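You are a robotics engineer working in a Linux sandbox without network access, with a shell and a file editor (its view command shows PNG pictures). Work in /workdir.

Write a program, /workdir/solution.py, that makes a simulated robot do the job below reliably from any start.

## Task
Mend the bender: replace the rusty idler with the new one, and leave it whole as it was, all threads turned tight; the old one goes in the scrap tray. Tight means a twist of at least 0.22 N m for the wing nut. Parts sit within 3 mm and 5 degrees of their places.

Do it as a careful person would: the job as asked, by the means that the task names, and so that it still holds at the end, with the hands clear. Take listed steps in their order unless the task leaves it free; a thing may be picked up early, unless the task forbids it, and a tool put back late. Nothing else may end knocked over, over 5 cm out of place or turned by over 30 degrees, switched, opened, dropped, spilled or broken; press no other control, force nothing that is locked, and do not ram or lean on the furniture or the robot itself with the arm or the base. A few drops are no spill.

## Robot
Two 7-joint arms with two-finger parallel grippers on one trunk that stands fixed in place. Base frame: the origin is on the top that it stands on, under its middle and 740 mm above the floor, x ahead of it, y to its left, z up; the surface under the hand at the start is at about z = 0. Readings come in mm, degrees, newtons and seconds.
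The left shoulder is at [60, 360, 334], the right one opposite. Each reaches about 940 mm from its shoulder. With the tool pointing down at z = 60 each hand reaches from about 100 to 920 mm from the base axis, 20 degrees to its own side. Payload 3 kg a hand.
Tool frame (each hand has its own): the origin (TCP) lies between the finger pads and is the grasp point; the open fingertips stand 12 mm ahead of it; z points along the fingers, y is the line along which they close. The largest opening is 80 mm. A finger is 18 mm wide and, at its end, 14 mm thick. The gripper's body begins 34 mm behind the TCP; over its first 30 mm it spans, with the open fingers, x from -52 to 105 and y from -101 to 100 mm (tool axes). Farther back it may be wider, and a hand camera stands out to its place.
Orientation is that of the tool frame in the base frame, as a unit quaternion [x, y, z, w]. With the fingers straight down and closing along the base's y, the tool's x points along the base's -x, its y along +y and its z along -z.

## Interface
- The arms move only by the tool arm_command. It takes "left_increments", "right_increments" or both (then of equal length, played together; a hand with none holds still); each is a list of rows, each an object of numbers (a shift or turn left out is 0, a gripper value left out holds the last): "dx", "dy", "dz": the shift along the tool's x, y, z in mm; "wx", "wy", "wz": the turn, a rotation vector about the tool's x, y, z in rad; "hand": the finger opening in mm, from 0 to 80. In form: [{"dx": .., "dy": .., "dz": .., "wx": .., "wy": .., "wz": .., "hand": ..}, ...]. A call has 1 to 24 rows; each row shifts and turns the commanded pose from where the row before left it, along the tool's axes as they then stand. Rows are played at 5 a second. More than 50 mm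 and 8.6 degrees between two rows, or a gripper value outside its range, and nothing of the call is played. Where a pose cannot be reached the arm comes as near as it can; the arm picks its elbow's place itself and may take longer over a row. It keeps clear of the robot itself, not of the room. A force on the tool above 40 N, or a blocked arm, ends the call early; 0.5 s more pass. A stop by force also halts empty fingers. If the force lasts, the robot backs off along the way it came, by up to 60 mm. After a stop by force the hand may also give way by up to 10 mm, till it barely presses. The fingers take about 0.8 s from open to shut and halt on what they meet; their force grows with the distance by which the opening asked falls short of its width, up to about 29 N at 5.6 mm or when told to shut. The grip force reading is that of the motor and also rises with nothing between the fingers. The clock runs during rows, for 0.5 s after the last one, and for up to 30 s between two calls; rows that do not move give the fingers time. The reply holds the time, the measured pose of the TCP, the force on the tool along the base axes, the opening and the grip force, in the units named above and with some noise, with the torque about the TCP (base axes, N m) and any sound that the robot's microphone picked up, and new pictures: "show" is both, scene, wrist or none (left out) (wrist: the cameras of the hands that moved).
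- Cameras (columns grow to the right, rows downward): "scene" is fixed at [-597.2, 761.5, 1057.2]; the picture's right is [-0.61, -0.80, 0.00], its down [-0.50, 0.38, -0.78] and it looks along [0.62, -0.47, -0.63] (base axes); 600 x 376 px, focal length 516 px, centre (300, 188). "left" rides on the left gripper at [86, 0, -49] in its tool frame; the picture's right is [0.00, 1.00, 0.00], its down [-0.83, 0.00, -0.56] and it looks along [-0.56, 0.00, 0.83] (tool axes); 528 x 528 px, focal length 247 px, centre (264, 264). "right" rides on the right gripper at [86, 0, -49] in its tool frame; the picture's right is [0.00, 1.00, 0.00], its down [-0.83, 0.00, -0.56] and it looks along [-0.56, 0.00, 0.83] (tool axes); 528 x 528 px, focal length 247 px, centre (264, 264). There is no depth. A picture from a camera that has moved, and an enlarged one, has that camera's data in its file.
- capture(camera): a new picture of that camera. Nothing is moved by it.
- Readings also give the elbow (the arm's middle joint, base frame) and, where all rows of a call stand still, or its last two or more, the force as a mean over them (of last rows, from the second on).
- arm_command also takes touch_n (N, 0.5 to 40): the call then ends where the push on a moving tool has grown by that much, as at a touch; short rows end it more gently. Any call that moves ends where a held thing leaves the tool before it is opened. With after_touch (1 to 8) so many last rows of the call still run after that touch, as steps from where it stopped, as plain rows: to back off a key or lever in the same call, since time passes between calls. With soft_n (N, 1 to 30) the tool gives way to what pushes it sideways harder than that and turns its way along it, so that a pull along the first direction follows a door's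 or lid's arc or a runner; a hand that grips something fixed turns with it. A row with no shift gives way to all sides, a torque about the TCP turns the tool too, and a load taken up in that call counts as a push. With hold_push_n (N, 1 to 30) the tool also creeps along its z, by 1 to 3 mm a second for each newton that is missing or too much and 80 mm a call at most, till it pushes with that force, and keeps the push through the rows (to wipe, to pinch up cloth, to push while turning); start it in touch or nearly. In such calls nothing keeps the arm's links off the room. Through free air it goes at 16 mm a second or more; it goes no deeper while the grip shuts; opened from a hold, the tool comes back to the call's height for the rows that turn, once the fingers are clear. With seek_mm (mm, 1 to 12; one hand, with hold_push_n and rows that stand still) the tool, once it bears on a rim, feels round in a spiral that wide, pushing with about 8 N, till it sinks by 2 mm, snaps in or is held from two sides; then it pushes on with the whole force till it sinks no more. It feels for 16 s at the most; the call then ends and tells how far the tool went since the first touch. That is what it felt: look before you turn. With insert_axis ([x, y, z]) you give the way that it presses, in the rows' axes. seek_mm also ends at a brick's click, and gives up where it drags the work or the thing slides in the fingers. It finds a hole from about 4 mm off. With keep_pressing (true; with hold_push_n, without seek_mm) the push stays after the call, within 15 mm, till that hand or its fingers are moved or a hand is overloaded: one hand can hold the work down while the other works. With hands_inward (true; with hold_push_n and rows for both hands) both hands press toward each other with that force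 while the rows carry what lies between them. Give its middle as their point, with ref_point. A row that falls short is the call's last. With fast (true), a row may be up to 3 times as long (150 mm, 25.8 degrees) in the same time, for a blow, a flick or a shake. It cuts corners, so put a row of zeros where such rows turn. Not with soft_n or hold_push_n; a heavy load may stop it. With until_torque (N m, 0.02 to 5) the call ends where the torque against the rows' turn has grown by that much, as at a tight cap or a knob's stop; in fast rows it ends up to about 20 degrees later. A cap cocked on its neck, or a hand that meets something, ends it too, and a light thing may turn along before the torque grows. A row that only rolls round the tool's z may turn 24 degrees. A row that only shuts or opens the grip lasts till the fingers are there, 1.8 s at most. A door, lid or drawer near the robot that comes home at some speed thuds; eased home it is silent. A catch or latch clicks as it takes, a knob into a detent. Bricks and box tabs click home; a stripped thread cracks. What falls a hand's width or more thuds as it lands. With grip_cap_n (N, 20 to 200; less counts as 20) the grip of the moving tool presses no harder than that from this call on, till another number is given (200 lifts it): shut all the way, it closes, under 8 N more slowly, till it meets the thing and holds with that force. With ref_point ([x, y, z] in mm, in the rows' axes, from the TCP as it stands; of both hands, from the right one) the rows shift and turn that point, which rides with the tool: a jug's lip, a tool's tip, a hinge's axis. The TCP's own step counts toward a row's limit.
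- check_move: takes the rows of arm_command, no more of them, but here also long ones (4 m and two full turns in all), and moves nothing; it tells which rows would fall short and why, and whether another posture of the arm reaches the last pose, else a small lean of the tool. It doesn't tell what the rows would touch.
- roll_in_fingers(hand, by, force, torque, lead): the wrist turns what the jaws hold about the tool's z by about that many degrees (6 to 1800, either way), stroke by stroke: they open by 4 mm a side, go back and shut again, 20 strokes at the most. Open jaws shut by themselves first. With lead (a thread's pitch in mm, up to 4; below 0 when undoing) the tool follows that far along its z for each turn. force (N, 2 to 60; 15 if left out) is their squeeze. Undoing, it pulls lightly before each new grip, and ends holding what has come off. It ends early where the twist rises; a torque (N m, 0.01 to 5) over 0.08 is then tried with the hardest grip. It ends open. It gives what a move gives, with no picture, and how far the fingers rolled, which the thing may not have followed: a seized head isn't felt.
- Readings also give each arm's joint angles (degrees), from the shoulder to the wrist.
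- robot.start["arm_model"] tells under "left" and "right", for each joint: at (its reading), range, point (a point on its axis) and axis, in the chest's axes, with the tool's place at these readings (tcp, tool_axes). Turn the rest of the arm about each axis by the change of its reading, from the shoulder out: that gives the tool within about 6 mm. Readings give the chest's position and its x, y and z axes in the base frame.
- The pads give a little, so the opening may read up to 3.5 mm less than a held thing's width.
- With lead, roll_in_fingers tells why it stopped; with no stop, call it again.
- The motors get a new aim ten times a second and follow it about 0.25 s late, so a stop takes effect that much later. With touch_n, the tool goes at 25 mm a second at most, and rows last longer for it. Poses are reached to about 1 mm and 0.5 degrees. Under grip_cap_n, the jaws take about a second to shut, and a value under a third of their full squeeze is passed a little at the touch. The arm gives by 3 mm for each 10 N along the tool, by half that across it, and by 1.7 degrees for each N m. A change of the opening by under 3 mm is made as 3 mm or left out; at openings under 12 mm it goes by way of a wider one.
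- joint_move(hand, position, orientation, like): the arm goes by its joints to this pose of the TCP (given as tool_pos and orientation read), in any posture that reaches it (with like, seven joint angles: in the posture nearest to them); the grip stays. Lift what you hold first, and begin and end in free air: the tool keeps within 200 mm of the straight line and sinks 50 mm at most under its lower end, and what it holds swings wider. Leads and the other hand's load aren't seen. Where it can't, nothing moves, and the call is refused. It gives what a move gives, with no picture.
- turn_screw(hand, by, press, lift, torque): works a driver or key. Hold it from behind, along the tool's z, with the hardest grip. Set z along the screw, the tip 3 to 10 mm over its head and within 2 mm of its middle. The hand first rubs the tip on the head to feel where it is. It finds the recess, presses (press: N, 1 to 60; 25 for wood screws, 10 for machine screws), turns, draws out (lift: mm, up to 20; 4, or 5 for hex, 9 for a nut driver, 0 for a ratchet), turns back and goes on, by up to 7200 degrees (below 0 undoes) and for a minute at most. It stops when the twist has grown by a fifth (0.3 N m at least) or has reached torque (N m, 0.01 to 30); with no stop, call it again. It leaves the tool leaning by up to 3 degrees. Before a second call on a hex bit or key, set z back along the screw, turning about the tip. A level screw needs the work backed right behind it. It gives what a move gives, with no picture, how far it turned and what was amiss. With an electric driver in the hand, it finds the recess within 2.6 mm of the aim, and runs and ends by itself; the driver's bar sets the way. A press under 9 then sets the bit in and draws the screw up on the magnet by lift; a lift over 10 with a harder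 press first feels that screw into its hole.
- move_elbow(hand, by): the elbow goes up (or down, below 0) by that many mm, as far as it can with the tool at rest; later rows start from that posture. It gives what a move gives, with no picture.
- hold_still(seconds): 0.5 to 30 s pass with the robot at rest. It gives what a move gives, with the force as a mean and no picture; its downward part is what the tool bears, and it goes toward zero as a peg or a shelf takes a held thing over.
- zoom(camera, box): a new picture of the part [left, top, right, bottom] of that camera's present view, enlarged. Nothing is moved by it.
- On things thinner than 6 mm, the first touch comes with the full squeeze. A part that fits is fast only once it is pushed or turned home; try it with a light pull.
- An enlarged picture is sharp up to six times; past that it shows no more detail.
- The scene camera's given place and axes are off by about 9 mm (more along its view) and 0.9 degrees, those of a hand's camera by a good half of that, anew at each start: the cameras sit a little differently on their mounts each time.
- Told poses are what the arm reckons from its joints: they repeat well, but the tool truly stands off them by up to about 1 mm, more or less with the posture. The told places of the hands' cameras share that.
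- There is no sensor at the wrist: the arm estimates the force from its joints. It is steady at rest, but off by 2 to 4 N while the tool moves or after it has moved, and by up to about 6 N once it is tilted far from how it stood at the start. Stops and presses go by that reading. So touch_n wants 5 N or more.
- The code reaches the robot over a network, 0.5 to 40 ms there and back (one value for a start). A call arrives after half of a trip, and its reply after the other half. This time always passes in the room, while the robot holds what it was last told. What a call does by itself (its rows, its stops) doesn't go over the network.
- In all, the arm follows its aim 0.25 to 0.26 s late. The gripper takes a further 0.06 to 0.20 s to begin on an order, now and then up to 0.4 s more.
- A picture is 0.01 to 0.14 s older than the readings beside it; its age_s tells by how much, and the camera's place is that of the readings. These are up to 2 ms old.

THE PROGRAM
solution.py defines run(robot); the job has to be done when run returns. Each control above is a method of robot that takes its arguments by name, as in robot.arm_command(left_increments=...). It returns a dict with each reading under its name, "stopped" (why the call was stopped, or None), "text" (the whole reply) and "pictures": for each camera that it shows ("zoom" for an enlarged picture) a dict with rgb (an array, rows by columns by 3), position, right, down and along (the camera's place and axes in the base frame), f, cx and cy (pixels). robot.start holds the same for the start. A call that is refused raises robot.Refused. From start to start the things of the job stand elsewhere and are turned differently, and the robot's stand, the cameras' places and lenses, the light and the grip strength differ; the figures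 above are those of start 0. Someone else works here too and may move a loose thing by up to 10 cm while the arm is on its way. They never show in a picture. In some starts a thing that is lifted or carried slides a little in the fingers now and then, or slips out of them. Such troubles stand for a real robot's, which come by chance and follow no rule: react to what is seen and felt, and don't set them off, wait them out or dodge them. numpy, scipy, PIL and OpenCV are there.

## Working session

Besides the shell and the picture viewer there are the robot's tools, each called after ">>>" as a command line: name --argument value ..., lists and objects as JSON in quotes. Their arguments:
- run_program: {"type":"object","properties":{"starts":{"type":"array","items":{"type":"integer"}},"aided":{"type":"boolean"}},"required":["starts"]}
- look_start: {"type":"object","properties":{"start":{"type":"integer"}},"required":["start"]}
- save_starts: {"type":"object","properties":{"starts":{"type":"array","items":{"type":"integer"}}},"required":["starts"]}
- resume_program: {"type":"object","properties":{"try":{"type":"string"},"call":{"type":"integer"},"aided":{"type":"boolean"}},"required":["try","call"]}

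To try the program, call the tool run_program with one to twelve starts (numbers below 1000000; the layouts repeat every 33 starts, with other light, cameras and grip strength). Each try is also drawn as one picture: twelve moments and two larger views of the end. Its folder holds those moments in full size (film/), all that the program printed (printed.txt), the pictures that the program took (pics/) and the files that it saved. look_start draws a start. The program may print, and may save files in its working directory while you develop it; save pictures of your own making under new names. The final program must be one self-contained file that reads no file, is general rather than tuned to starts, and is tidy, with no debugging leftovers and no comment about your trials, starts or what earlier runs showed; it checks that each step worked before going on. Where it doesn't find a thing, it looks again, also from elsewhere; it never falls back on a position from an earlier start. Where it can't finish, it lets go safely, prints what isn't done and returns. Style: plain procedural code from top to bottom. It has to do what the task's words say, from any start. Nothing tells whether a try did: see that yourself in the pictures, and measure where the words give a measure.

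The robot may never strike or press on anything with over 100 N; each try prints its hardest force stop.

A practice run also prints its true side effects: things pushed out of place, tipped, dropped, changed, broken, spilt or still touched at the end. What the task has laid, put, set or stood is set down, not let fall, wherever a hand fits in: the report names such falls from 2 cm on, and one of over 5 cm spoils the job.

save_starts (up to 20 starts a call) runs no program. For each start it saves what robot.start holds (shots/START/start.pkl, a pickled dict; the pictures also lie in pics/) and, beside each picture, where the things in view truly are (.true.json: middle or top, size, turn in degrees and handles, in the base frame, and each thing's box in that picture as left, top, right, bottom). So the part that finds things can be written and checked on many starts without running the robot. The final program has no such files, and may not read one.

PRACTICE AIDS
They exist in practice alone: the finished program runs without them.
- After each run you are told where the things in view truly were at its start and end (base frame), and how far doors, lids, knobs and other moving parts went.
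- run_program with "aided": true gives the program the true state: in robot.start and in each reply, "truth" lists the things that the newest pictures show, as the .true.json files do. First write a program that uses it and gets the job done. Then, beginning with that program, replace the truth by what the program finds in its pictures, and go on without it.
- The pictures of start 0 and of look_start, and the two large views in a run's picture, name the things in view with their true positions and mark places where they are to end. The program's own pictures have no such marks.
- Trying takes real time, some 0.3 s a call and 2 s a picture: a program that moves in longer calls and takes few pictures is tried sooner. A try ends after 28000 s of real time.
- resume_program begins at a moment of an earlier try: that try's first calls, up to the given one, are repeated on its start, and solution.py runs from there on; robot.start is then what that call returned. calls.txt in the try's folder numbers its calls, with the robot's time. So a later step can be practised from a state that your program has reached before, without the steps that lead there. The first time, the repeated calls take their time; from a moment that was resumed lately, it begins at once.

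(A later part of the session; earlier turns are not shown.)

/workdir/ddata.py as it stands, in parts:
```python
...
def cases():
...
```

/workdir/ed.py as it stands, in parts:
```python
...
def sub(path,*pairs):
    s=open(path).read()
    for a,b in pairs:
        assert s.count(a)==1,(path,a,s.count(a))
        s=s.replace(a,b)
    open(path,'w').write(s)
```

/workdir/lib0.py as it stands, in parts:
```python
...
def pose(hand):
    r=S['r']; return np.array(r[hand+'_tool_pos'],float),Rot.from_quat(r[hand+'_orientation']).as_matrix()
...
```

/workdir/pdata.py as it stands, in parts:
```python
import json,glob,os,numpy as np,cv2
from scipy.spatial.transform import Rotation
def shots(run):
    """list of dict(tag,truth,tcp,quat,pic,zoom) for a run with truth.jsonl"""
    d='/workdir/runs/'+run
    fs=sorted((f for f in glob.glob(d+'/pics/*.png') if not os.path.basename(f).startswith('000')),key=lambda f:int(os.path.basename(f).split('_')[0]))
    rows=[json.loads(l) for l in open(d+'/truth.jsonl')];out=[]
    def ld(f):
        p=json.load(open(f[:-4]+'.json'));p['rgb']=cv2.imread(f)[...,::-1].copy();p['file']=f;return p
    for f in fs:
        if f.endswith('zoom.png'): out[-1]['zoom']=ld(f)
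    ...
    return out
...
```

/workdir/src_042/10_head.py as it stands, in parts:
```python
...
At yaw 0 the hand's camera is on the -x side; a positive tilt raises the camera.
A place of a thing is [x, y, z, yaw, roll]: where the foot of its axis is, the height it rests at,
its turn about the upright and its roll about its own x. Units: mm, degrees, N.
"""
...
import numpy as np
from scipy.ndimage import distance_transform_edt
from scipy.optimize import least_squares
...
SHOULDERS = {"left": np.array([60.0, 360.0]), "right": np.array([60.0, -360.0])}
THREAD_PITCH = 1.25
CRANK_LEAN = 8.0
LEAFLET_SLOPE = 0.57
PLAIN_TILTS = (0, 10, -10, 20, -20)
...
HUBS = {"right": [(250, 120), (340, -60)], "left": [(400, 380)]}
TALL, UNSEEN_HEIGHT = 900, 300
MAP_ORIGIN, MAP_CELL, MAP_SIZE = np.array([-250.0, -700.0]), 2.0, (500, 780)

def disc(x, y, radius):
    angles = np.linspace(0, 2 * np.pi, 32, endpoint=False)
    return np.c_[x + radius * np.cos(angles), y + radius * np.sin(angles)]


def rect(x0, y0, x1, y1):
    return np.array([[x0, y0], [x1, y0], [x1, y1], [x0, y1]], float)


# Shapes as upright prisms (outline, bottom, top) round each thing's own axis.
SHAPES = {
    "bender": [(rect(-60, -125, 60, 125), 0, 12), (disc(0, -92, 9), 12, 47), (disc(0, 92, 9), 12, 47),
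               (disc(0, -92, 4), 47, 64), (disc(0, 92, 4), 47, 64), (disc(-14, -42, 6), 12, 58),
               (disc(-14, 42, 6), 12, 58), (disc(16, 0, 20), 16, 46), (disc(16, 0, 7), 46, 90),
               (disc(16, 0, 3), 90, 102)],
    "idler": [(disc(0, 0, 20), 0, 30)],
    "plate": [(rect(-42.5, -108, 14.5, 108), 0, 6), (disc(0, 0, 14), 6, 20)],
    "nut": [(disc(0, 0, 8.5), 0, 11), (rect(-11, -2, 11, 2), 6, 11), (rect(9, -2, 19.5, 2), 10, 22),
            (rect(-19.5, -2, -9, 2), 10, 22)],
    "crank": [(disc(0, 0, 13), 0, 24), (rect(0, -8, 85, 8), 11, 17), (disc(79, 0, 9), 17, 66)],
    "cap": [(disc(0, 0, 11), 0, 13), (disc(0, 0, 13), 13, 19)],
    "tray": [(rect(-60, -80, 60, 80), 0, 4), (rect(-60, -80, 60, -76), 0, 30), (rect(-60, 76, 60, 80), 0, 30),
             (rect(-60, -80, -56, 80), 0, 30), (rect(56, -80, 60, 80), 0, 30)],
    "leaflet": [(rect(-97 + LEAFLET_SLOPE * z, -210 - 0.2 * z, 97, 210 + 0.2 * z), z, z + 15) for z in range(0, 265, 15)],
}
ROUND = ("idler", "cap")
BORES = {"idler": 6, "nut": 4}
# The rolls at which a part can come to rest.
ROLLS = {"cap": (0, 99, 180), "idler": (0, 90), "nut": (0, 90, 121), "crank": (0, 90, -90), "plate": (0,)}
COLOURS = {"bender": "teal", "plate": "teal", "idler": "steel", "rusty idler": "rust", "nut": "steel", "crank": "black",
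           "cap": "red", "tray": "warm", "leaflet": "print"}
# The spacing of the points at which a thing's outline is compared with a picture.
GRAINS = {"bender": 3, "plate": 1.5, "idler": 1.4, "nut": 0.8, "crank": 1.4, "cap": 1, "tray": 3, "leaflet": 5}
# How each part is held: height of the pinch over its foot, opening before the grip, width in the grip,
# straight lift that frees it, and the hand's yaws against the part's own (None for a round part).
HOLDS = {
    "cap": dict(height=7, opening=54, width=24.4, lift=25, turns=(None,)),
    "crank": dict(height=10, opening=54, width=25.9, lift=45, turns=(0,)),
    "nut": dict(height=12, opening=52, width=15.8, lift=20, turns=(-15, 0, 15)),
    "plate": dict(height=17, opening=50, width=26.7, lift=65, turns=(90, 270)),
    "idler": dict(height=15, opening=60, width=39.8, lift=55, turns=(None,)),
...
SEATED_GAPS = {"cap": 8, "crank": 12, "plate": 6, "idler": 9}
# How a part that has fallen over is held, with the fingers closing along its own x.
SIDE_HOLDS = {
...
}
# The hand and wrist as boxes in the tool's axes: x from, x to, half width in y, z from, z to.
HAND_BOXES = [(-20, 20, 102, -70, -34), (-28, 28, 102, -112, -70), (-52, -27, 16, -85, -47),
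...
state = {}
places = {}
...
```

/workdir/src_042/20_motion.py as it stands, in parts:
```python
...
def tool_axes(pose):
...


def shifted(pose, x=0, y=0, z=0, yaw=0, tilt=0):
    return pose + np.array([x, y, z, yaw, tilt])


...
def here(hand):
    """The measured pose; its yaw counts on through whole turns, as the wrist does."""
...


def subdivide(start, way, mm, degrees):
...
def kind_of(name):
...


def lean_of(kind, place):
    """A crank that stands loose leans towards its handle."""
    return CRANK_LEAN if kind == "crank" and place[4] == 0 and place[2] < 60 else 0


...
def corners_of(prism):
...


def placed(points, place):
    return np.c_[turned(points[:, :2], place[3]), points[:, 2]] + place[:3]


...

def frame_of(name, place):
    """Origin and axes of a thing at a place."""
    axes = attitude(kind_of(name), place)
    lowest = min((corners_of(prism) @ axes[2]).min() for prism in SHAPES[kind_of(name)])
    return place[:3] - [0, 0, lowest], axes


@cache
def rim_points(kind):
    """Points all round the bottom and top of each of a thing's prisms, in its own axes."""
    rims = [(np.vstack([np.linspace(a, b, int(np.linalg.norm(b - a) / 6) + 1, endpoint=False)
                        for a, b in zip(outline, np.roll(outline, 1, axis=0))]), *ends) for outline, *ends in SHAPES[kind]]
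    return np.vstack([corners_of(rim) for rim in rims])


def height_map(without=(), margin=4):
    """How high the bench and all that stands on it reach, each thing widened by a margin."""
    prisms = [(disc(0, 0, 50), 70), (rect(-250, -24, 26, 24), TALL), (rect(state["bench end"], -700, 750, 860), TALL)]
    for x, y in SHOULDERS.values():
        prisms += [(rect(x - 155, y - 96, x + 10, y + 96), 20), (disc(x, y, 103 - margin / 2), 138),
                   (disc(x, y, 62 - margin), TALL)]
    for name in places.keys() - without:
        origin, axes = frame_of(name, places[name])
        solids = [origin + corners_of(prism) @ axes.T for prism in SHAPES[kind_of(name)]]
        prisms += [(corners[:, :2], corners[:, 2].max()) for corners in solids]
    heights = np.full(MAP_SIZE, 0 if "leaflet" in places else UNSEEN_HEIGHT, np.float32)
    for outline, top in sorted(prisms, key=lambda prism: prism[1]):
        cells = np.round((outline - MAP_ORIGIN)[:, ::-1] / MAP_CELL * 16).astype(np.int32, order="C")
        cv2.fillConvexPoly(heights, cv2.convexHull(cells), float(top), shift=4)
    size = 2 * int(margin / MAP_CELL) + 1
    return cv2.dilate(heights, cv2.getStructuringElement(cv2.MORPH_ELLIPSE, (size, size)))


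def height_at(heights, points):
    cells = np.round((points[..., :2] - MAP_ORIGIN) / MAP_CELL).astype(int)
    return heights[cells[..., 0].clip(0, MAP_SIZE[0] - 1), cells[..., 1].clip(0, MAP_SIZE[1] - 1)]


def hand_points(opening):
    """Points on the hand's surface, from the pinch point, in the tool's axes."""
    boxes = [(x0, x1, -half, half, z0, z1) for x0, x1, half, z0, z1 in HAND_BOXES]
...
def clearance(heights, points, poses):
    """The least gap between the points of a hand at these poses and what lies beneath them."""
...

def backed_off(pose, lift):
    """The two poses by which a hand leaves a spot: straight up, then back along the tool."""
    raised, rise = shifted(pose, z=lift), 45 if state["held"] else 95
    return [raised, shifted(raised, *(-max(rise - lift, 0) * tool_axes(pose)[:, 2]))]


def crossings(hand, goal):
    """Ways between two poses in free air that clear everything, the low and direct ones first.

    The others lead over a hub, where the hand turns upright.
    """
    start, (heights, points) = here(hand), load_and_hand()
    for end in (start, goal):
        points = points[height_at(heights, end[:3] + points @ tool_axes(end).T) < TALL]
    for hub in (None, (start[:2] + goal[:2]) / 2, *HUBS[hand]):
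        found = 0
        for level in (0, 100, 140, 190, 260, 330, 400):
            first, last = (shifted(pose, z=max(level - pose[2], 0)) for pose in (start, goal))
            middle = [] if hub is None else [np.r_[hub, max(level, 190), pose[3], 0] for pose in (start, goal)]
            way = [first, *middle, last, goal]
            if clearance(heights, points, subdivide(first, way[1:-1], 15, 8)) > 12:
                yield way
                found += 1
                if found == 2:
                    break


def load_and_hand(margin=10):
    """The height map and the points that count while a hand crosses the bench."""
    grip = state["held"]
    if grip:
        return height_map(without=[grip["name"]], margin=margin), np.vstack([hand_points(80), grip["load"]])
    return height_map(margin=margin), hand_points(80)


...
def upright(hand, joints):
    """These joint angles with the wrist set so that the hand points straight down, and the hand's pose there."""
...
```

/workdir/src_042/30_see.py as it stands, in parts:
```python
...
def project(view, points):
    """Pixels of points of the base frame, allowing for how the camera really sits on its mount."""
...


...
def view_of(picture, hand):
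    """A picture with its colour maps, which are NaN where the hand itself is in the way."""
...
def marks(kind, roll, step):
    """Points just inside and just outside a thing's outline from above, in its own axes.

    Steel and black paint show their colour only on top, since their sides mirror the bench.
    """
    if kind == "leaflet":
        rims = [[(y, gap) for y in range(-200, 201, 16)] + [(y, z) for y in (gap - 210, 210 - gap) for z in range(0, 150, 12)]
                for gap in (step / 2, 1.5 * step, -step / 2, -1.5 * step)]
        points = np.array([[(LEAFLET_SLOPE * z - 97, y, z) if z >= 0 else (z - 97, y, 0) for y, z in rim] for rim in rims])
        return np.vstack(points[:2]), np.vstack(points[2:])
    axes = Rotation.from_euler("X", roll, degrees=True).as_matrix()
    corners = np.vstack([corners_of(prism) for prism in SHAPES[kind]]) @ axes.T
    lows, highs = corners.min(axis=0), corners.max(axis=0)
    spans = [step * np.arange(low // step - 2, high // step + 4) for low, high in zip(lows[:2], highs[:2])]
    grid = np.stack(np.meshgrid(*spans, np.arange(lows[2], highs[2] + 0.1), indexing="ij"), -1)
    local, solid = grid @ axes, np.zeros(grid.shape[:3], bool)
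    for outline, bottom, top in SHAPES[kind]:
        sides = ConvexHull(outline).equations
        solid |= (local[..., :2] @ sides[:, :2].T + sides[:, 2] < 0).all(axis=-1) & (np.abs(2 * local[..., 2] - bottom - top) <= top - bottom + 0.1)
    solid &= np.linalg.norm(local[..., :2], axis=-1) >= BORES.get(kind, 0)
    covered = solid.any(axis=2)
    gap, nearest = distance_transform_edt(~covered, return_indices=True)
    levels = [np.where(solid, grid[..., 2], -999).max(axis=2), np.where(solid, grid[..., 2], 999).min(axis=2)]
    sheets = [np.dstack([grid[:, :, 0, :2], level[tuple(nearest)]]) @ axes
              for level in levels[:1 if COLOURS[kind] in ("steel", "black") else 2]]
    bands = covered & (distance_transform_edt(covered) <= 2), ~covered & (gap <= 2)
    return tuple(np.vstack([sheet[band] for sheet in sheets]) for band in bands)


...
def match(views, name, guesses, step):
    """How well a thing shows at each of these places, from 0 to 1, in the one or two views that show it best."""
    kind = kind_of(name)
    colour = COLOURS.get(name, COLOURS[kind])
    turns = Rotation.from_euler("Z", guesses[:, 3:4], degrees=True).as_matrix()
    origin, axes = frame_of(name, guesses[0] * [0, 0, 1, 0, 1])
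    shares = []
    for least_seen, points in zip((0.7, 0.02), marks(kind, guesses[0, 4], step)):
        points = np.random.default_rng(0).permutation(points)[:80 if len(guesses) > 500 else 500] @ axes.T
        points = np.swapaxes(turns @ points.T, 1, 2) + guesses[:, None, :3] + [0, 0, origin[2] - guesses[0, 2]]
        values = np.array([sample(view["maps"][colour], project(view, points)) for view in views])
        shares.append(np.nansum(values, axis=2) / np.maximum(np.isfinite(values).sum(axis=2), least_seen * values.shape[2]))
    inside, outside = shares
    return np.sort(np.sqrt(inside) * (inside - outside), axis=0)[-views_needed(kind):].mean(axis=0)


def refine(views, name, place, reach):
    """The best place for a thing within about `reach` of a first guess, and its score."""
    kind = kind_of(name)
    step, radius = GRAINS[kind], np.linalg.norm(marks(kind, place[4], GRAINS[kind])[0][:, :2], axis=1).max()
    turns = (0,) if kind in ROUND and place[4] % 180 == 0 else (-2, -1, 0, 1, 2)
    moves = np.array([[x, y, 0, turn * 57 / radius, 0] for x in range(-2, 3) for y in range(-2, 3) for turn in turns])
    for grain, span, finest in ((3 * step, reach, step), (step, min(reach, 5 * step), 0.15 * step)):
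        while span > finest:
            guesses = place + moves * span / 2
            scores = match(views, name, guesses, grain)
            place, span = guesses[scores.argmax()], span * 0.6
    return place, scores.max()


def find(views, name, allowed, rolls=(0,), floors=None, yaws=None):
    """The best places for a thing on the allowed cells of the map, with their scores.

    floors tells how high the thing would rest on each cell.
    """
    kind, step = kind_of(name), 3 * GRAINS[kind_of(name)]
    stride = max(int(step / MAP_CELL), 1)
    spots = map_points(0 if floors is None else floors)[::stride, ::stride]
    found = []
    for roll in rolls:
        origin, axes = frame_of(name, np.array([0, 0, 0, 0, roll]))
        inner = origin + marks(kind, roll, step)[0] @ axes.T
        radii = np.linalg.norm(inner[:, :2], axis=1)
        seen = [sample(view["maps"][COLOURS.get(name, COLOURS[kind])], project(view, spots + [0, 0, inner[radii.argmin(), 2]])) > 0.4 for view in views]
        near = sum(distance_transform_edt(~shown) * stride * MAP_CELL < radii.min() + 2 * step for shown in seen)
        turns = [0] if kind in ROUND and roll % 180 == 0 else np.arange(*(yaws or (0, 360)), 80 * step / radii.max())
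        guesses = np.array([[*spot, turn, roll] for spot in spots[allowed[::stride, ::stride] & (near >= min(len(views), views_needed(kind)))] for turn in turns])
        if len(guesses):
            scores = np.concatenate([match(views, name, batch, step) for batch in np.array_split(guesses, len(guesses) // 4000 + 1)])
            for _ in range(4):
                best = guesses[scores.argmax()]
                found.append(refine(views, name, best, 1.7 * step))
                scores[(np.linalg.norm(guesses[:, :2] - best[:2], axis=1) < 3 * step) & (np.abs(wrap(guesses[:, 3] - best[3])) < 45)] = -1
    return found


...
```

View /tmp/m.png

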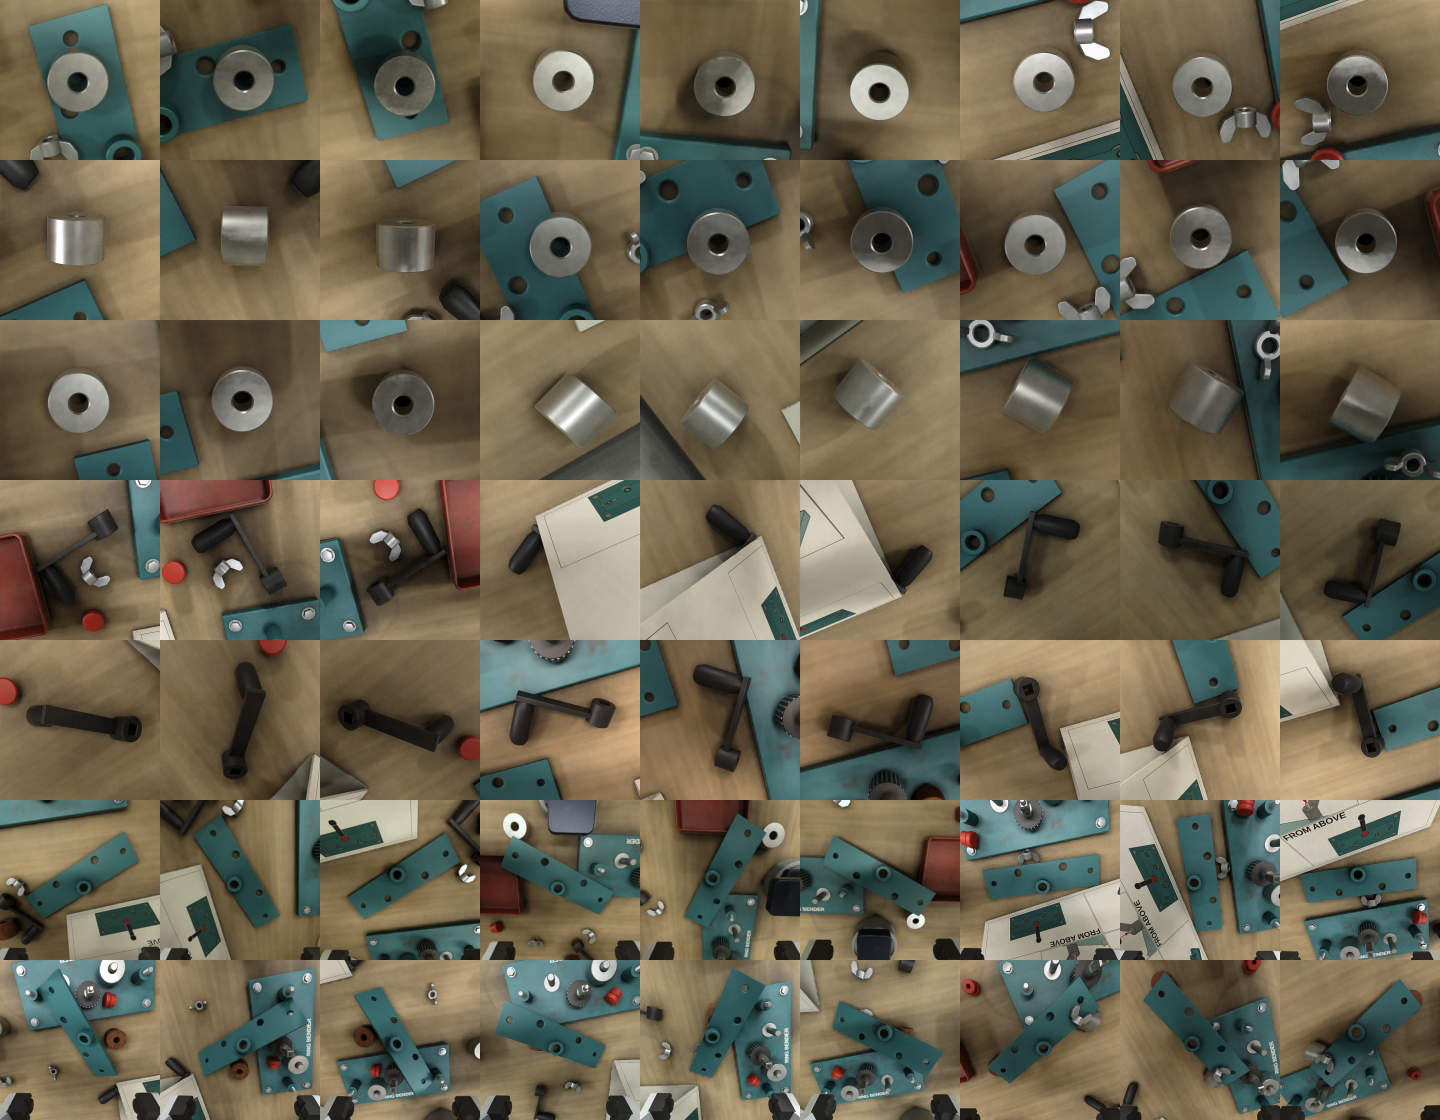

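```bash
cd /workdir && python3 - <<'E'
from ddata import *
from scipy.spatial.transform import Rotation
C=cases()
def rect(c,k,z,R,S=460,yaw=0):
    s=c['shots'][k];p=s['zoom'];m=np.array(s['mount']);t=c['true']
    u=np.linspace(-R,R,S);X,Y=np.meshgrid(u,-u);a=np.radians(t['yaw']+yaw)
    P=np.dstack([t['centre'][0]+X*np.cos(a)-Y*np.sin(a),t['centre'][1]+X*np.sin(a)+Y*np.cos(a),X*0+z])
    l=((P-p['position'])@np.array([p['right'],p['down'],p['along']]).T-m[:3])@Rotation.from_rotvec(m[3:],degrees=True).as_matrix()
    px=l[...,:2]/l[...,2:]*p['f']+[p['cx'],p['cy']]
    im=cv2.remap(p['rgb'],(px-.5).astype(np.float32),None,cv2.INTER_CUBIC);im=(255*(im/255)**.7).astype(np.uint8)
    st=5 if R<40 else 10 if R<80 else 20
    for v in range(-200,201,st):
        q=int((v+R)/2/R*(S-1))
        if 0<=q<S:
            col=(255,255,0) if v==0 else (0,255,255);im[q,::3]=col;im[::3,q]=col
    return im
g=lambda r,n,i=0:[c for c in C if c['run'].endswith(r) and n in c['name']][i]
cap=[c for c in C if 'cap' in c['name'] and c['true']['centre'][2]==12][0]
ims=[rect(g('134','near'),1,10.5,26),rect(g('149','crank'),1,13,62),rect(cap,1,12,22),rect(g('134','plate'),1,6,112),rect(g('149','near'),1,10.5,26),rect(g('134','crank'),0,13,62)]
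print(cap['true'],g('149','crank')['true'])
cv2.imwrite('/tmp/m.png',np.vstack([np.hstack(ims[:3]),np.hstack(ims[3:])])[...,::-1])
E
```

```text
{'name': 'shaft cap', 'centre': [261.0, -154.0, 12.0], 'size': [26.0, 26.0, 19.0], 'yaw': -164.0, 'tilt': 81, 'foot_top_z': [-5.0, 29.0]} {'name': 'crank', 'centre': [405.0, -73.0, 13.0], 'size': [102.0, 26.0, 68.0], 'yaw': 132.0, 'tilt': 94, 'foot_top_z': [-3.0, 28.0]}
```

View /tmp/m.png

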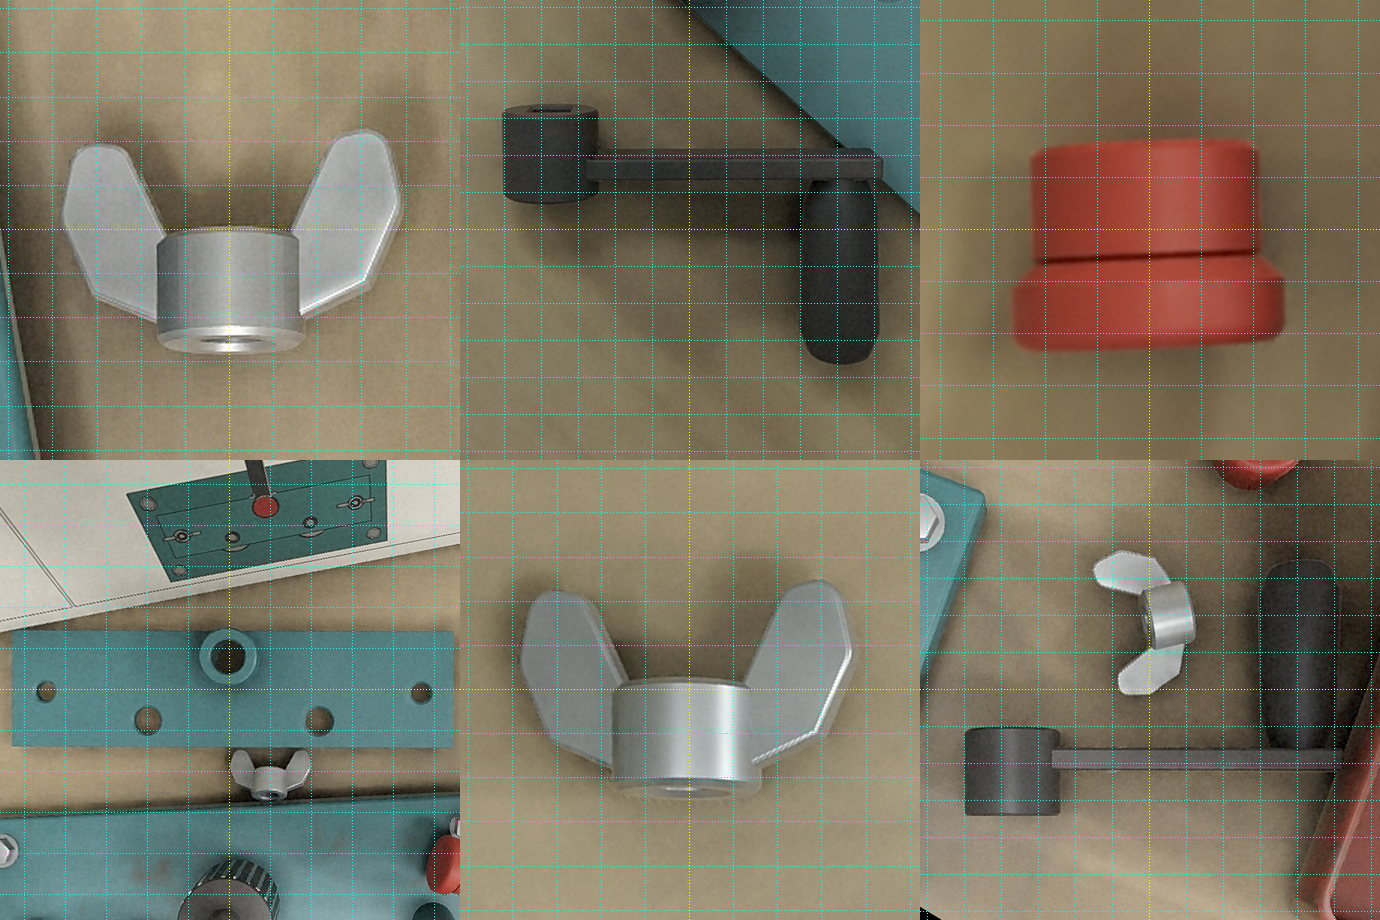

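```bash
cd /workdir && grep -n "tilt=" src/*.py | head; python3 - <<'E'
from ed import sub
import re
s=open('src/10_head.py').read()
a=s.index('def disc(');b=s.index('COLOURS = ')
s=s[:a]+'''def disc(x, y, radius):
    angles = np.linspace(0, 2 * np.pi, 32, endpoint=False)
    return np.c_[x + radius * np.cos(angles), y + radius * np.sin(angles)]


def rect(x0, y0, x1, y1):
    return np.array([[x0, y0], [x1, y0], [x1, y1], [x0, y1]], float)


def prism(outline, *heights):
    """The corners of an outline at each of the heights."""
    return np.vstack([np.c_[outline, np.full(len(outline), z)] for z in heights])


# Shapes as the corners of convex solids, round each thing's own axis.
WING = prism([(7, 2), (15.5, 6), (19.3, 14), (18, 21), (15.5, 23), (12.5, 22), (7, 11)], -2, 2)[:, [0, 2, 1]]
PAINTED = [prism(rect(-60, -125, 60, 125), 0, 12), *(prism(disc(0, y, 9), 12, 47) for y in (-92, 92))]
FITTINGS = [*(prism(disc(0, y, 4), 47, 64) for y in (-92, 92)), *(prism(disc(-14, y, 6), 12, 58) for y in (-42, 42)),
            *(prism(disc(x, y, 8), 12, 19) for x in (-48, 48) for y in (-113, 113)),
            prism(disc(16, 0, 20), 16, 46), prism(disc(16, 0, 7), 46, 90), prism(disc(16, 0, 3), 90, 102)]
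SHAPES = {
    "bender": PAINTED + FITTINGS,
    "idler": [prism(disc(0, 0, 20), 0, 30)],
    "plate": [prism(rect(-42.5, -108, 14.5, 108), 0, 6), prism(disc(0, 0, 14), 6, 20)],
    "nut": [prism(disc(0, 0, 8), 0, 11), WING, WING * [-1, 1, 1]],
    "crank": [prism(disc(0, 0, 13), 0, 24), prism(rect(0, -8, 89, 8), 12, 18),
              np.vstack([prism(disc(78, 0, 7), 18, 68), prism(disc(78, 0, 10.5), 28, 60)])],
    "cap": [prism(disc(0, 0, 11), 0, 12), prism(disc(0, 0, 13), 12, 19)],
    "tray": [prism(rect(-60, -80, 60, 80), 0, 4), *(prism(rect(-60, y, 60, y + 4), 0, 30) for y in (-80, 76)),
             *(prism(rect(x, -80, x + 4, 80), 0, 30) for x in (-60, 56))],
    "leaflet": [prism(rect(-97 + LEAFLET_SLOPE * z, -210 - 0.2 * z, 97, 210 + 0.2 * z), z, z + 15) for z in range(0, 265, 15)],
}
# The mouths of holes: x, y, z, radius, and whether they open upward (1) or downward (-1).
HOLES = {"idler": [(0, 0, 30, 6, 1), (0, 0, 0, 6, -1)], "nut": [(0, 0, 11, 4, 1), (0, 0, 0, 4, -1)], "cap": [(0, 0, 0, 3, -1)],
         "plate": [(x, side * y, 3, radius, 1) for x, y, radius in ((-16, 92, 4), (-30, 42, 6)) for side in (-1, 1)]}
ROUND = ("idler", "cap")
BORES = {"idler": 6, "nut": 4}
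# The rolls and leans at which a part comes to rest on a flat top, the upright one first.
RESTS = {"cap": [(0, 0), (81, 0), (180, 0)], "idler": [(0, 0), (90, 0)], "nut": [(0, 0), (90, 0), (119, 0)],
         "crank": [(0, 8), (90, 0), (-90, 0)], "plate": [(0, 0)]}
'''+s[b:]
a=s.index('# How a part that has fallen over');b=s.index('# The hand and wrist as boxes')
s=s[:a]+'''# Where a part that has fallen over can be pinched.
PINCH_POINTS = {"cap": [(0, 0, 10)], "crank": [(78, 0, 45), (0, 0, 12)], "nut": [(0, 0, 12)], "idler": [(0, 0, 15)],
                "plate": [(0, 0, 16), (-14, 60, 3), (-14, -60, 3)]}
'''+s[b:]
s=s.replace('CRANK_LEAN = 8.0\n','')
s=s.replace('''A place of a thing is [x, y, z, yaw, roll]: where the foot of its axis is, the height it rests at,
its turn about the upright and its roll about its own x. Units: mm, degrees, N.''','''A place of a thing is [x, y, z, yaw, roll, lean]: where the foot of its axis is, the height it rests at,
and its turns about the upright, its own x and its own y. Units: mm, degrees, N.''')
s=s.replace('from scipy.ndimage import distance_transform_edt','from scipy.ndimage import distance_transform_edt, maximum_filter1d')
open('src/10_head.py','w').write(s)

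s=open('src/20_motion.py').read()
a=s.index('def lean_of(');b=s.index('def placed(')
s=s[:a]+s[b:]
a=s.index('def frame_of(');b=s.index('def height_at(')
s=s[:a]+'''def frame_of(name, place):
    """Origin and axes of a thing at a place."""
    axes = Rotation.from_euler("ZXY", place[3:], degrees=True).as_matrix()
    return place[:3] - [0, 0, (np.vstack(SHAPES[kind_of(name)]) @ axes[2]).min()], axes


def solids_of(name, place):
    origin, axes = frame_of(name, place)
    return [origin + solid @ axes.T for solid in SHAPES[kind_of(name)]]


def standing(name, x, y, z=0, yaw=0):
    """The place of a part that stands loose on a flat top."""
    return np.array([x, y, z, yaw, *RESTS[kind_of(name)][0]], float)


def is_upright(name):
    return not places[name][4] and places[name][5] in (0, RESTS[kind_of(name)][0][1])


def fills(kind, points):
    """Which of the points, in a thing's own axes, lie within it."""
    faces = [ConvexHull(solid).equations for solid in SHAPES[kind]]
    return np.any([(points @ face[:, :3].T + face[:, 3] < 0.05).all(axis=-1) for face in faces], axis=0)


@cache
def body_points(kind):
    """Points all through a part, in its own axes."""
    corners = np.vstack(SHAPES[kind])
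    spans = [np.linspace(low, high, int((high - low) / 8) + 2) for low, high in zip(corners.min(axis=0), corners.max(axis=0))]
    grid = np.stack(np.meshgrid(*spans), -1).reshape(-1, 3)
    return np.vstack([corners, grid[fills(kind, grid)]])


def height_map(without=(), margin=4, kept=False):
    """How high the bench and all that stands on it reach, each thing widened by a margin.

    With kept, the spots that are kept free for parts count as taken.
    """
    prisms = [(disc(0, 0, 50), 70), (rect(-250, -24, 26, 24), TALL), (rect(state["bench end"], -700, 750, 860), TALL)]
    for x, y in SHOULDERS.values():
        prisms += [(rect(x - 155, y - 96, x + 10, y + 96), 20), (disc(x, y, 103 - margin / 2), 138),
                   (disc(x, y, 62 - margin), TALL)]
    for name, place in [*places.items(), *(state["kept"].items() if kept else ())]:
        if name not in without:
            prisms += [(solid[:, :2], solid[:, 2].max()) for solid in solids_of(name, place)]
    heights = np.full(MAP_SIZE, 0 if "leaflet" in places else UNSEEN_HEIGHT, np.float32)
    for outline, top in sorted(prisms, key=lambda pair: pair[1]):
        cells = np.round((outline - MAP_ORIGIN)[:, ::-1] / MAP_CELL * 16).astype(np.int32, order="C")
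        cv2.fillConvexPoly(heights, cv2.convexHull(cells), float(top), shift=4)
    size = 2 * int(margin / MAP_CELL) + 1
    return cv2.dilate(heights, cv2.getStructuringElement(cv2.MORPH_ELLIPSE, (size, size)))


'''+s[b:]
a=s.index('def backed_off(');b=s.index('def load_and_hand(')
s=s[:a]+'''def backed_off(pose, lift):
    """The two poses by which a hand leaves a spot: straight up, then, if it is empty, back along the tool."""
    if state["held"]:
        return [shifted(pose, z=lift if pose[2] > state["held"]["height"] + 14 else 16)] * 2
    raised = shifted(pose, z=lift)
    return [raised, shifted(raised, *(-max(95 - lift, 0) * tool_axes(pose)[:, 2]))]


def crossings(hand, goal):
    """Ways between two poses in free air that rise over all that lies between, the low and direct ones first.

    A part is carried as low as it can be. The roundabout ways lead over a hub, where the hand turns upright.
    """
    start, (heights, points) = here(hand), load_and_hand()
    for end in (start, goal):
        points = points[height_at(heights, end[:3] + points @ tool_axes(end).T) < TALL]
    for hub in (None, (start[:2] + goal[:2]) / 2, *HUBS[hand]):
        middle = [] if hub is None else [np.r_[hub, max(start[2], goal[2]), pose[3], 0] for pose in (start, goal)]
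        line = np.array([start, *subdivide(start, [*middle, goal], 10, 5)])
        stride = len(line) // 15 + 2
        floors = maximum_filter1d([pose[2] + 12 - clearance(heights, points, [pose]) for pose in line], 2 * stride + 3)
        for level in (0, 140, 260) if floors.max() < 430 else ():
            way = line.copy()
            way[:, 2] = np.maximum(floors, level if state["held"] else np.maximum(line[:, 2], level))
            way[0, 2], way[-1, 2] = max(way[0, 2], start[2]), max(way[-1, 2], goal[2])
            yield [*way[:-1:stride], way[-1], goal]


'''+s[b:]
s=s.replace('''def shifted(pose, x=0, y=0, z=0, yaw=0, tilt=0):
    return pose + np.array([x, y, z, yaw, tilt])''','''def shifted(pose, x=0, y=0, z=0, yaw=0):
    """A pose or a place, moved and turned about the upright."""
    return np.r_[pose[:4] + np.array([x, y, z, yaw]), pose[4:]]''')
s=s.replace('rim_points','body_points')
open('src/20_motion.py','w').write(s)
E
grep -n "corners_of\|rim_points\|lean_of\|attitude\|ROLLS\|SIDE_HOLDS\|room for" src/*.py | cut -c1-150
```

```text
src/20_motion.py:17:def shifted(pose, x=0, y=0, z=0, yaw=0, tilt=0):
src/40_handle.py:21:    return [dict(hold, tilt=tilt, turn=turn) for hold in holds for tilt in tilts for turn in hold["turns"]]
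src/50_run.py:15:def handy_spots(name, tilt=0):
src/30_see.py:73:    corners = np.vstack([corners_of(prism) for prism in SHAPES[kind]]) @ axes.T
src/30_see.py:153:    corners = corners_of(SHAPES["bender"][0])
src/35_find.py:128:    outline = project(view, placed(corners_of(SHAPES["bender"][0]) * 1.03, places["bender"]))
src/35_find.py:144:    found = find([without_bender(view) for view in views] if kind == "plate" else views, name, flat, ROLLS[kind], floors)
src/35_find.py:176:    points = origin + rim_points(kind) @ axes.T
src/40_handle.py:27:    pose = np.r_[origin + grip["height"] * axes[:, 2], yaw, grip["tilt"] + lean_of(kind_of(grip["name"]), place)]
src/40_handle.py:73:        footprint = placed(rim_points(kind_of(name)), origin)
src/40_handle.py:274:    point = origin + axes @ SIDE_HOLDS[kind_of(name)]["point"]
src/40_handle.py:281:    hold, heights = SIDE_HOLDS[kind_of(name)], height_map(without=[name], margin=14)
src/40_handle.py:294:    hold, place, heights = SIDE_HOLDS[kind_of(name)], places[name], height_map(without=[name], margin=2)
src/50_run.py:25:        places[f"room for the {name}"] = spot
src/50_run.py:52:    kept = [places.pop(f"room for the {name}")] if f"room for the {name}" in places else []
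```

```bash
cd /workdir && python3 - <<'E'
from ed import sub
s=open('src/20_motion.py').read()
a=s.index('def crossings(');b=s.index('def load_and_hand(')
s=s[:a]+'''def crossings(hand, goal):
    """Ways between two poses in free air that rise over all that lies between, the low and direct ones first.

    A part is carried as low as it can be. The roundabout ways lead over a hub, where the hand turns upright.
    """
    start, (heights, points) = here(hand), load_and_hand()
    for end in (start, goal):
        points = points[height_at(heights, end[:3] + points @ tool_axes(end).T) < TALL]
    for level, hub in product((0, 190, 330), (None, (start[:2] + goal[:2]) / 2, *HUBS[hand])):
        corners = [] if hub is None else [np.r_[hub, max(start[2], goal[2]), pose[3], 0] for pose in (start, goal)]
        stride = max(1, len(subdivide(start, [*corners, goal], 30, 15)) / 16)
        way = np.array([start, *subdivide(start, [*corners, goal], 30 * stride, 15 * stride)])
        floors = [max(pose[2] + 12 - clearance(heights, points, [pose]) for pose in [first, *subdivide(first, [last], 12, 6)])
                  for first, last in zip(way, way[1:])]
        way[1:-1, 2] *= not state["held"]
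        way[:, 2] = np.max([way[:, 2], [level, *floors], [*floors, level], [level] * len(way)], axis=0)
        if max(floors) < 430:
            yield [*way, goal]


'''+s[b:]
open('src/20_motion.py','w').write(s)
sub('src/10_head.py',('distance_transform_edt, maximum_filter1d','distance_transform_edt'))

s=open('src/30_see.py').read()
s=s.replace('corners = np.vstack([corners_of(prism) for prism in SHAPES[kind]]) @ axes.T','corners = np.vstack(SHAPES[kind]) @ axes.T')
s=s.replace('''    local, solid = grid @ axes, np.zeros(grid.shape[:3], bool)
    for outline, bottom, top in SHAPES[kind]:
        sides = ConvexHull(outline).equations
        solid |= (local[..., :2] @ sides[:, :2].T + sides[:, 2] < 0).all(axis=-1) & (np.abs(2 * local[..., 2] - bottom - top) <= top - bottom + 0.1)
    solid &= np.linalg.norm(local[..., :2], axis=-1) >= BORES.get(kind, 0)
''','''    solid = fills(kind, grid @ axes) & (np.linalg.norm(grid @ axes[:, :2], axis=-1) >= BORES.get(kind, 0))
''')
s=s.replace('frame_of(name, guesses[0] * [0, 0, 1, 0, 1])','frame_of(name, guesses[0] * [0, 0, 1, 0, 1, 1])')
s=s.replace('[[x, y, 0, turn * 57 / radius, 0] for','[[x, y, 0, turn * 57 / radius, 0, 0] for')
s=s.replace('def find(views, name, allowed, rolls=(0,), floors=None, yaws=None):','def find(views, name, allowed, floors=None, yaws=None):')
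s=s.replace('''    for roll in rolls:
        origin, axes = frame_of(name, np.array([0, 0, 0, 0, roll]))''','''    for roll, lean in RESTS.get(kind, [(0, 0)]):
        origin, axes = frame_of(name, np.array([0, 0, 0, 0, roll, lean]))''')
s=s.replace('np.array([[*spot, turn, roll] for spot','np.array([[*spot, turn, roll, lean] for spot')
s=s.replace('corners = corners_of(SHAPES["bender"][0])','corners = SHAPES["bender"][0]')
s+='''

def silhouette(view, solids, scale):
    """The pixels that these solids cover in a view that is shrunk by a scale."""
    mask = np.zeros(np.round(np.array(view["rgb"].shape[:2]) * scale).astype(int), np.uint8)
    pixels = (project(view, np.vstack(solids)) * scale * 16 - 8).clip(-1e5, 1e5).astype(np.int32)
    for corners in np.split(pixels, np.cumsum([len(solid) for solid in solids[:-1]])):
        cv2.fillConvexPoly(mask, cv2.convexHull(corners), 1, shift=4)
    return mask


def evidence(view, name):
    """For each pixel of a view, from -1 to 1, whether it shows a part; 0 where a known thing would look the same."""
    colour = COLOURS.get(name, COLOURS[kind_of(name)])
    values = cv2.resize(2 * view["maps"][colour] - 1, None, fx=SHRINK, fy=SHRINK, interpolation=cv2.INTER_AREA)
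    alike = [placed(solid, places["bender"]) for solid in (PAINTED if colour == "teal" else FITTINGS)]
    for other in places.keys() - {name, "bender"}:
        if any(colour in family and COLOURS.get(other, COLOURS[kind_of(other)]) in family for family in LOOKALIKES):
            alike += solids_of(other, places[other])
    known = cv2.dilate(silhouette(view, alike, SHRINK), np.ones((5, 5)))
    behind_leaflet = silhouette(view, solids_of("leaflet", places["leaflet"]), SHRINK)
    return np.nan_to_num(np.where(behind_leaflet, 0, np.where(known, np.minimum(values, 0), values)))


def overlap(views, clues, kind, origin, axes):
    """The evidence that a part's silhouettes cover, and their area, in pixels."""
    solids = [origin + solid @ axes.T for solid in SHAPES[kind]]
    total = np.zeros(2)
    for view, clue in zip(views, clues):
        mask = silhouette(view, solids, SHRINK)
        mouths = [origin + prism(disc(x, y, radius), z) @ axes.T for x, y, z, radius, side in HOLES.get(kind, ())
                  if side * (view["position"] - origin) @ axes[:, 2] > 0]
        if mouths:
            mask &= 1 - silhouette(view, mouths, SHRINK)
        total += np.array([cv2.mean(clue, mask)[0], 1]) * cv2.countNonZero(mask)
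    return total


def middle_of(kind):
    corners = np.vstack(SHAPES[kind])
    return (corners.min(axis=0) + corners.max(axis=0)) / 2


def radius_of(kind):
    return np.linalg.norm(np.vstack(SHAPES[kind]) - middle_of(kind), axis=1).max()


def climb(views, clues, kind, guesses, free):
    """Shift and turn guesses (middle, axes) at random, keeping what covers more evidence; only if free do they tip.

    Returns the best one, with the evidence that it covers and its area.
    """
    random = np.random.default_rng(0)

    def rated(middle, axes):
        origin = middle - axes @ middle_of(kind)
        sunk = min((origin[2] + np.vstack(SHAPES[kind]) @ axes[2]).min(), 0)
        return overlap(views, clues, kind, origin - [0, 0, sunk], axes), middle - [0, 0, sunk], axes

    best = [rated(*guess) for guess in guesses]
    for keep, tries, size in ((24, 40, 0.25), (10, 80, 0.15), (4, 120, 0.07), (2, 150, 0.025)):
        best = sorted(best, key=lambda entry: -entry[0][0])[:keep]
        for index, _ in product(range(len(best)), range(tries)):
            step = random.normal(size=6) * size * (random.random(6) < 0.5) * [1, 1, 1, free, free, 1]
            _, middle, axes = best[index]
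            trial = rated(middle + step[:3] * radius_of(kind) / 2, Rotation.from_rotvec(step[3:]).as_matrix() @ axes)
            best[index] = max(best[index], trial, key=lambda entry: entry[0][0])
    return max(best, key=lambda entry: entry[0][0])


def fit_part(views, name, spot):
    """The place, in any attitude, at which a part near a spot best fits close views, and its score up to 1."""
    kind = kind_of(name)
    clues = [evidence(view, name) for view in views]
    rests = [frame_of(name, np.array([0, 0, 0, yaw, *rest]))[1] for rest in RESTS[kind] for yaw in range(0, 360, 15)]
    upright_fit = climb(views, clues, kind, [(spot, axes) for axes in rests[:24]], False)
    anyhow = [(spot, axes) for axes in (*rests, *Rotation.random(300, random_state=0).as_matrix())]
    free_fit = climb(views, clues, kind, [upright_fit[1:], *anyhow], True)
    stands = upright_fit[0][0] > free_fit[0][0] - 0.03 * free_fit[0][1]
    (covered, area), middle, axes = upright_fit if stands else free_fit
    origin = middle - axes @ middle_of(kind)
    if kind == "idler" and axes[2, 2] < 0:
        origin, axes = 2 * middle - origin, axes * [1, -1, -1]
    turns = Rotation.from_matrix(axes).as_euler("ZXY", degrees=True)
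    lowest = (origin[2] + np.vstack(SHAPES[kind]) @ axes[2]).min()
    log('   fit %s up %.2f free %.2f' % (name, upright_fit[0][0] / upright_fit[0][1], free_fit[0][0] / free_fit[0][1]))
    return np.r_[origin[:2], lowest * (lowest > 3), turns[0], RESTS[kind][0] if stands else turns[1:]], covered / max(area, 1)
'''
open('src/30_see.py','w').write(s)
sub('src/10_head.py',('''# The spacing of the points''','''LOOKALIKES = [("steel", "black"), ("red", "rust", "warm"), ("teal",)]
SHRINK = 1 / 3
# The spacing of the points'''))
E
cat > ftest.py <<'E'
import sys,time,numpy as np,cv2,pickle
from ddata import cases
src=''.join(open('src/'+f).read() for f in('10_head.py','20_motion.py','30_see.py','35_find.py'))
exec(src)
LOG=[]
def log(*a): LOG.append(' '.join(map(str,a)))
def setup(c):
    state.update(wood={},mount={'right':np.array(c['shots'][0]['mount']),'left':np.zeros(6)},kept={},astray=set())
    state['ruled out']=[];state['bench end']=c['shots'][0]['places']['bender'][0]+460
    def mk(s,key):
        state['reply']={'right_tool_pos':s['tcp'],'right_orientation':s['quat'],'right_width':s['width']}
        p=dict(s[key]);p.update({k:np.array(p[k]) for k in('position','right','down','along')});return view_of(p,'right')
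    mk(c['first'],'pic')
    places.clear()
    for k,v in c['shots'][0]['places'].items(): places[k]=np.r_[v,8 if k=='crank' and v[2]<60 else 0] if len(v)==5 else np.array(v)
    return [mk(s,'zoom') for s in c['shots']],[mk(s,'pic') for s in c['shots']]
def one(i):
    c=C[i];z,w=setup(c);name=c['name'];t=c['true'];kind=kind_of(name);t0=time.process_time()
    spot=np.array(t['centre'])+np.random.default_rng(i).uniform(-1,1,3)*radius_of(kind)*0.2
    place,score=fit_part(z,name,spot);o,ax=frame_of(name,place);mid=o+ax@middle_of(kind);slope=np.degrees(np.arccos(ax[2,2]))
    tt=min(t['tilt'],180-t['tilt']) if kind=='idler' else t['tilt']
    err=mid-t['centre'];bad=np.abs(err[:2]).max()>3 or abs(err[2])>4 or abs(slope-tt)>10
    ims=[]
    for v in z[:3]:
        im=cv2.resize(v['rgb'],None,fx=SHRINK,fy=SHRINK,interpolation=cv2.INTER_AREA);m=silhouette(v,solids_of(name,place),SHRINK);e=evidence(v,name)
        im2=np.dstack([(e*127+128).astype(np.uint8)]*3)
        for I in(im,im2): cv2.drawContours(I,cv2.findContours(m,cv2.RETR_LIST,cv2.CHAIN_APPROX_NONE)[0],-1,(255,255,0),1)
        ims+=[im,im2]
    ims+=[ims[0]*0]*(6-len(ims))
    return bad,'%2d %s %-11s z%3.0f tilt %3d/%3.0f err %s sc %.2f %s %.0fs %s'%(i,c['run'][-3:],name,t['centre'][2],t['tilt'],slope,np.round(err).astype(int),score,LOG[-1][-18:],time.process_time()-t0,'BAD' if bad else ''),np.hstack(ims),score
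C=cases()
if __name__=='__main__':
    from multiprocessing import Pool
    cv2.setNumThreads(1)
    ids=[i for i,c in enumerate(C) if sys.argv[1] in c['name'] or sys.argv[1]=='all']
    R=Pool(2).map(one,ids,1)
    for r in R:
        if r[0] or len(sys.argv)>2: print(r[1])
    print('bad',sum(r[0] for r in R),'of',len(R),'scores of good',np.round(sorted(r[3] for r in R if not r[0])[:8],2))
    b=[r[2] for r in R if r[0]][:8]
    if b: cv2.imwrite('/tmp/m.png',np.vstack(b)[...,::-1])
E
export OMP_NUM_THREADS=1 OPENBLAS_NUM_THREADS=1; time python3 ftest.py all
```

```text
 7 132 plate       z 34 tilt   4/  0 err [-2 -1 -4] sc 0.70  up 0.70 free 0.70 5s BAD
11 134 cap         z 24 tilt 180/  0 err [  0   0 -11] sc 0.83  up 0.83 free 0.83 2s BAD
18 136 crank       z 14 tilt  90/ 93 err [-2 -3 17] sc 0.19  up 0.13 free 0.19 2s BAD
24 136 plate       z 41 tilt  38/138 err [ -7   7 -13] sc 0.47  up 0.44 free 0.47 4s BAD
44 155 plate       z 48 tilt   8/  0 err [ -2   0 -10] sc 0.59  up 0.59 free 0.57 4s BAD
49 156 new idler   z 22 tilt 155/  0 err [ 3  0 -7] sc 0.76  up 0.76 free 0.76 3s BAD
55 158 cap         z 16 tilt  81/  0 err [ 1 -1 -6] sc -0.02 p -0.02 free -0.00 2s BAD
65 163 crank       z 14 tilt 113/103 err [-2  0 -1] sc 0.53  up 0.15 free 0.53 2s BAD
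69 163 plate       z 18 tilt  14/  0 err [-3  1 -8] sc 0.78  up 0.78 free 0.78 5s BAD
bad 9 of 70 scores of good [0.38 0.42 0.44 0.46 0.46 0.5  0.5  0.5 ]/workdir/ftest.py:20: RuntimeWarning: invalid value encountered in arccos
  place,score=fit_part(z,name,spot);o,ax=frame_of(name,place);mid=o+ax@middle_of(kind);slope=np.degrees(np.arccos(ax[2,2]))
/workdir/ftest.py:20: RuntimeWarning: invalid value encountered in arccos
  place,score=fit_part(z,name,spot);o,ax=frame_of(name,place);mid=o+ax@middle_of(kind);slope=np.degrees(np.arccos(ax[2,2]))

real	1m54.774s
user	3m39.423s
sys	0m3.271s
```

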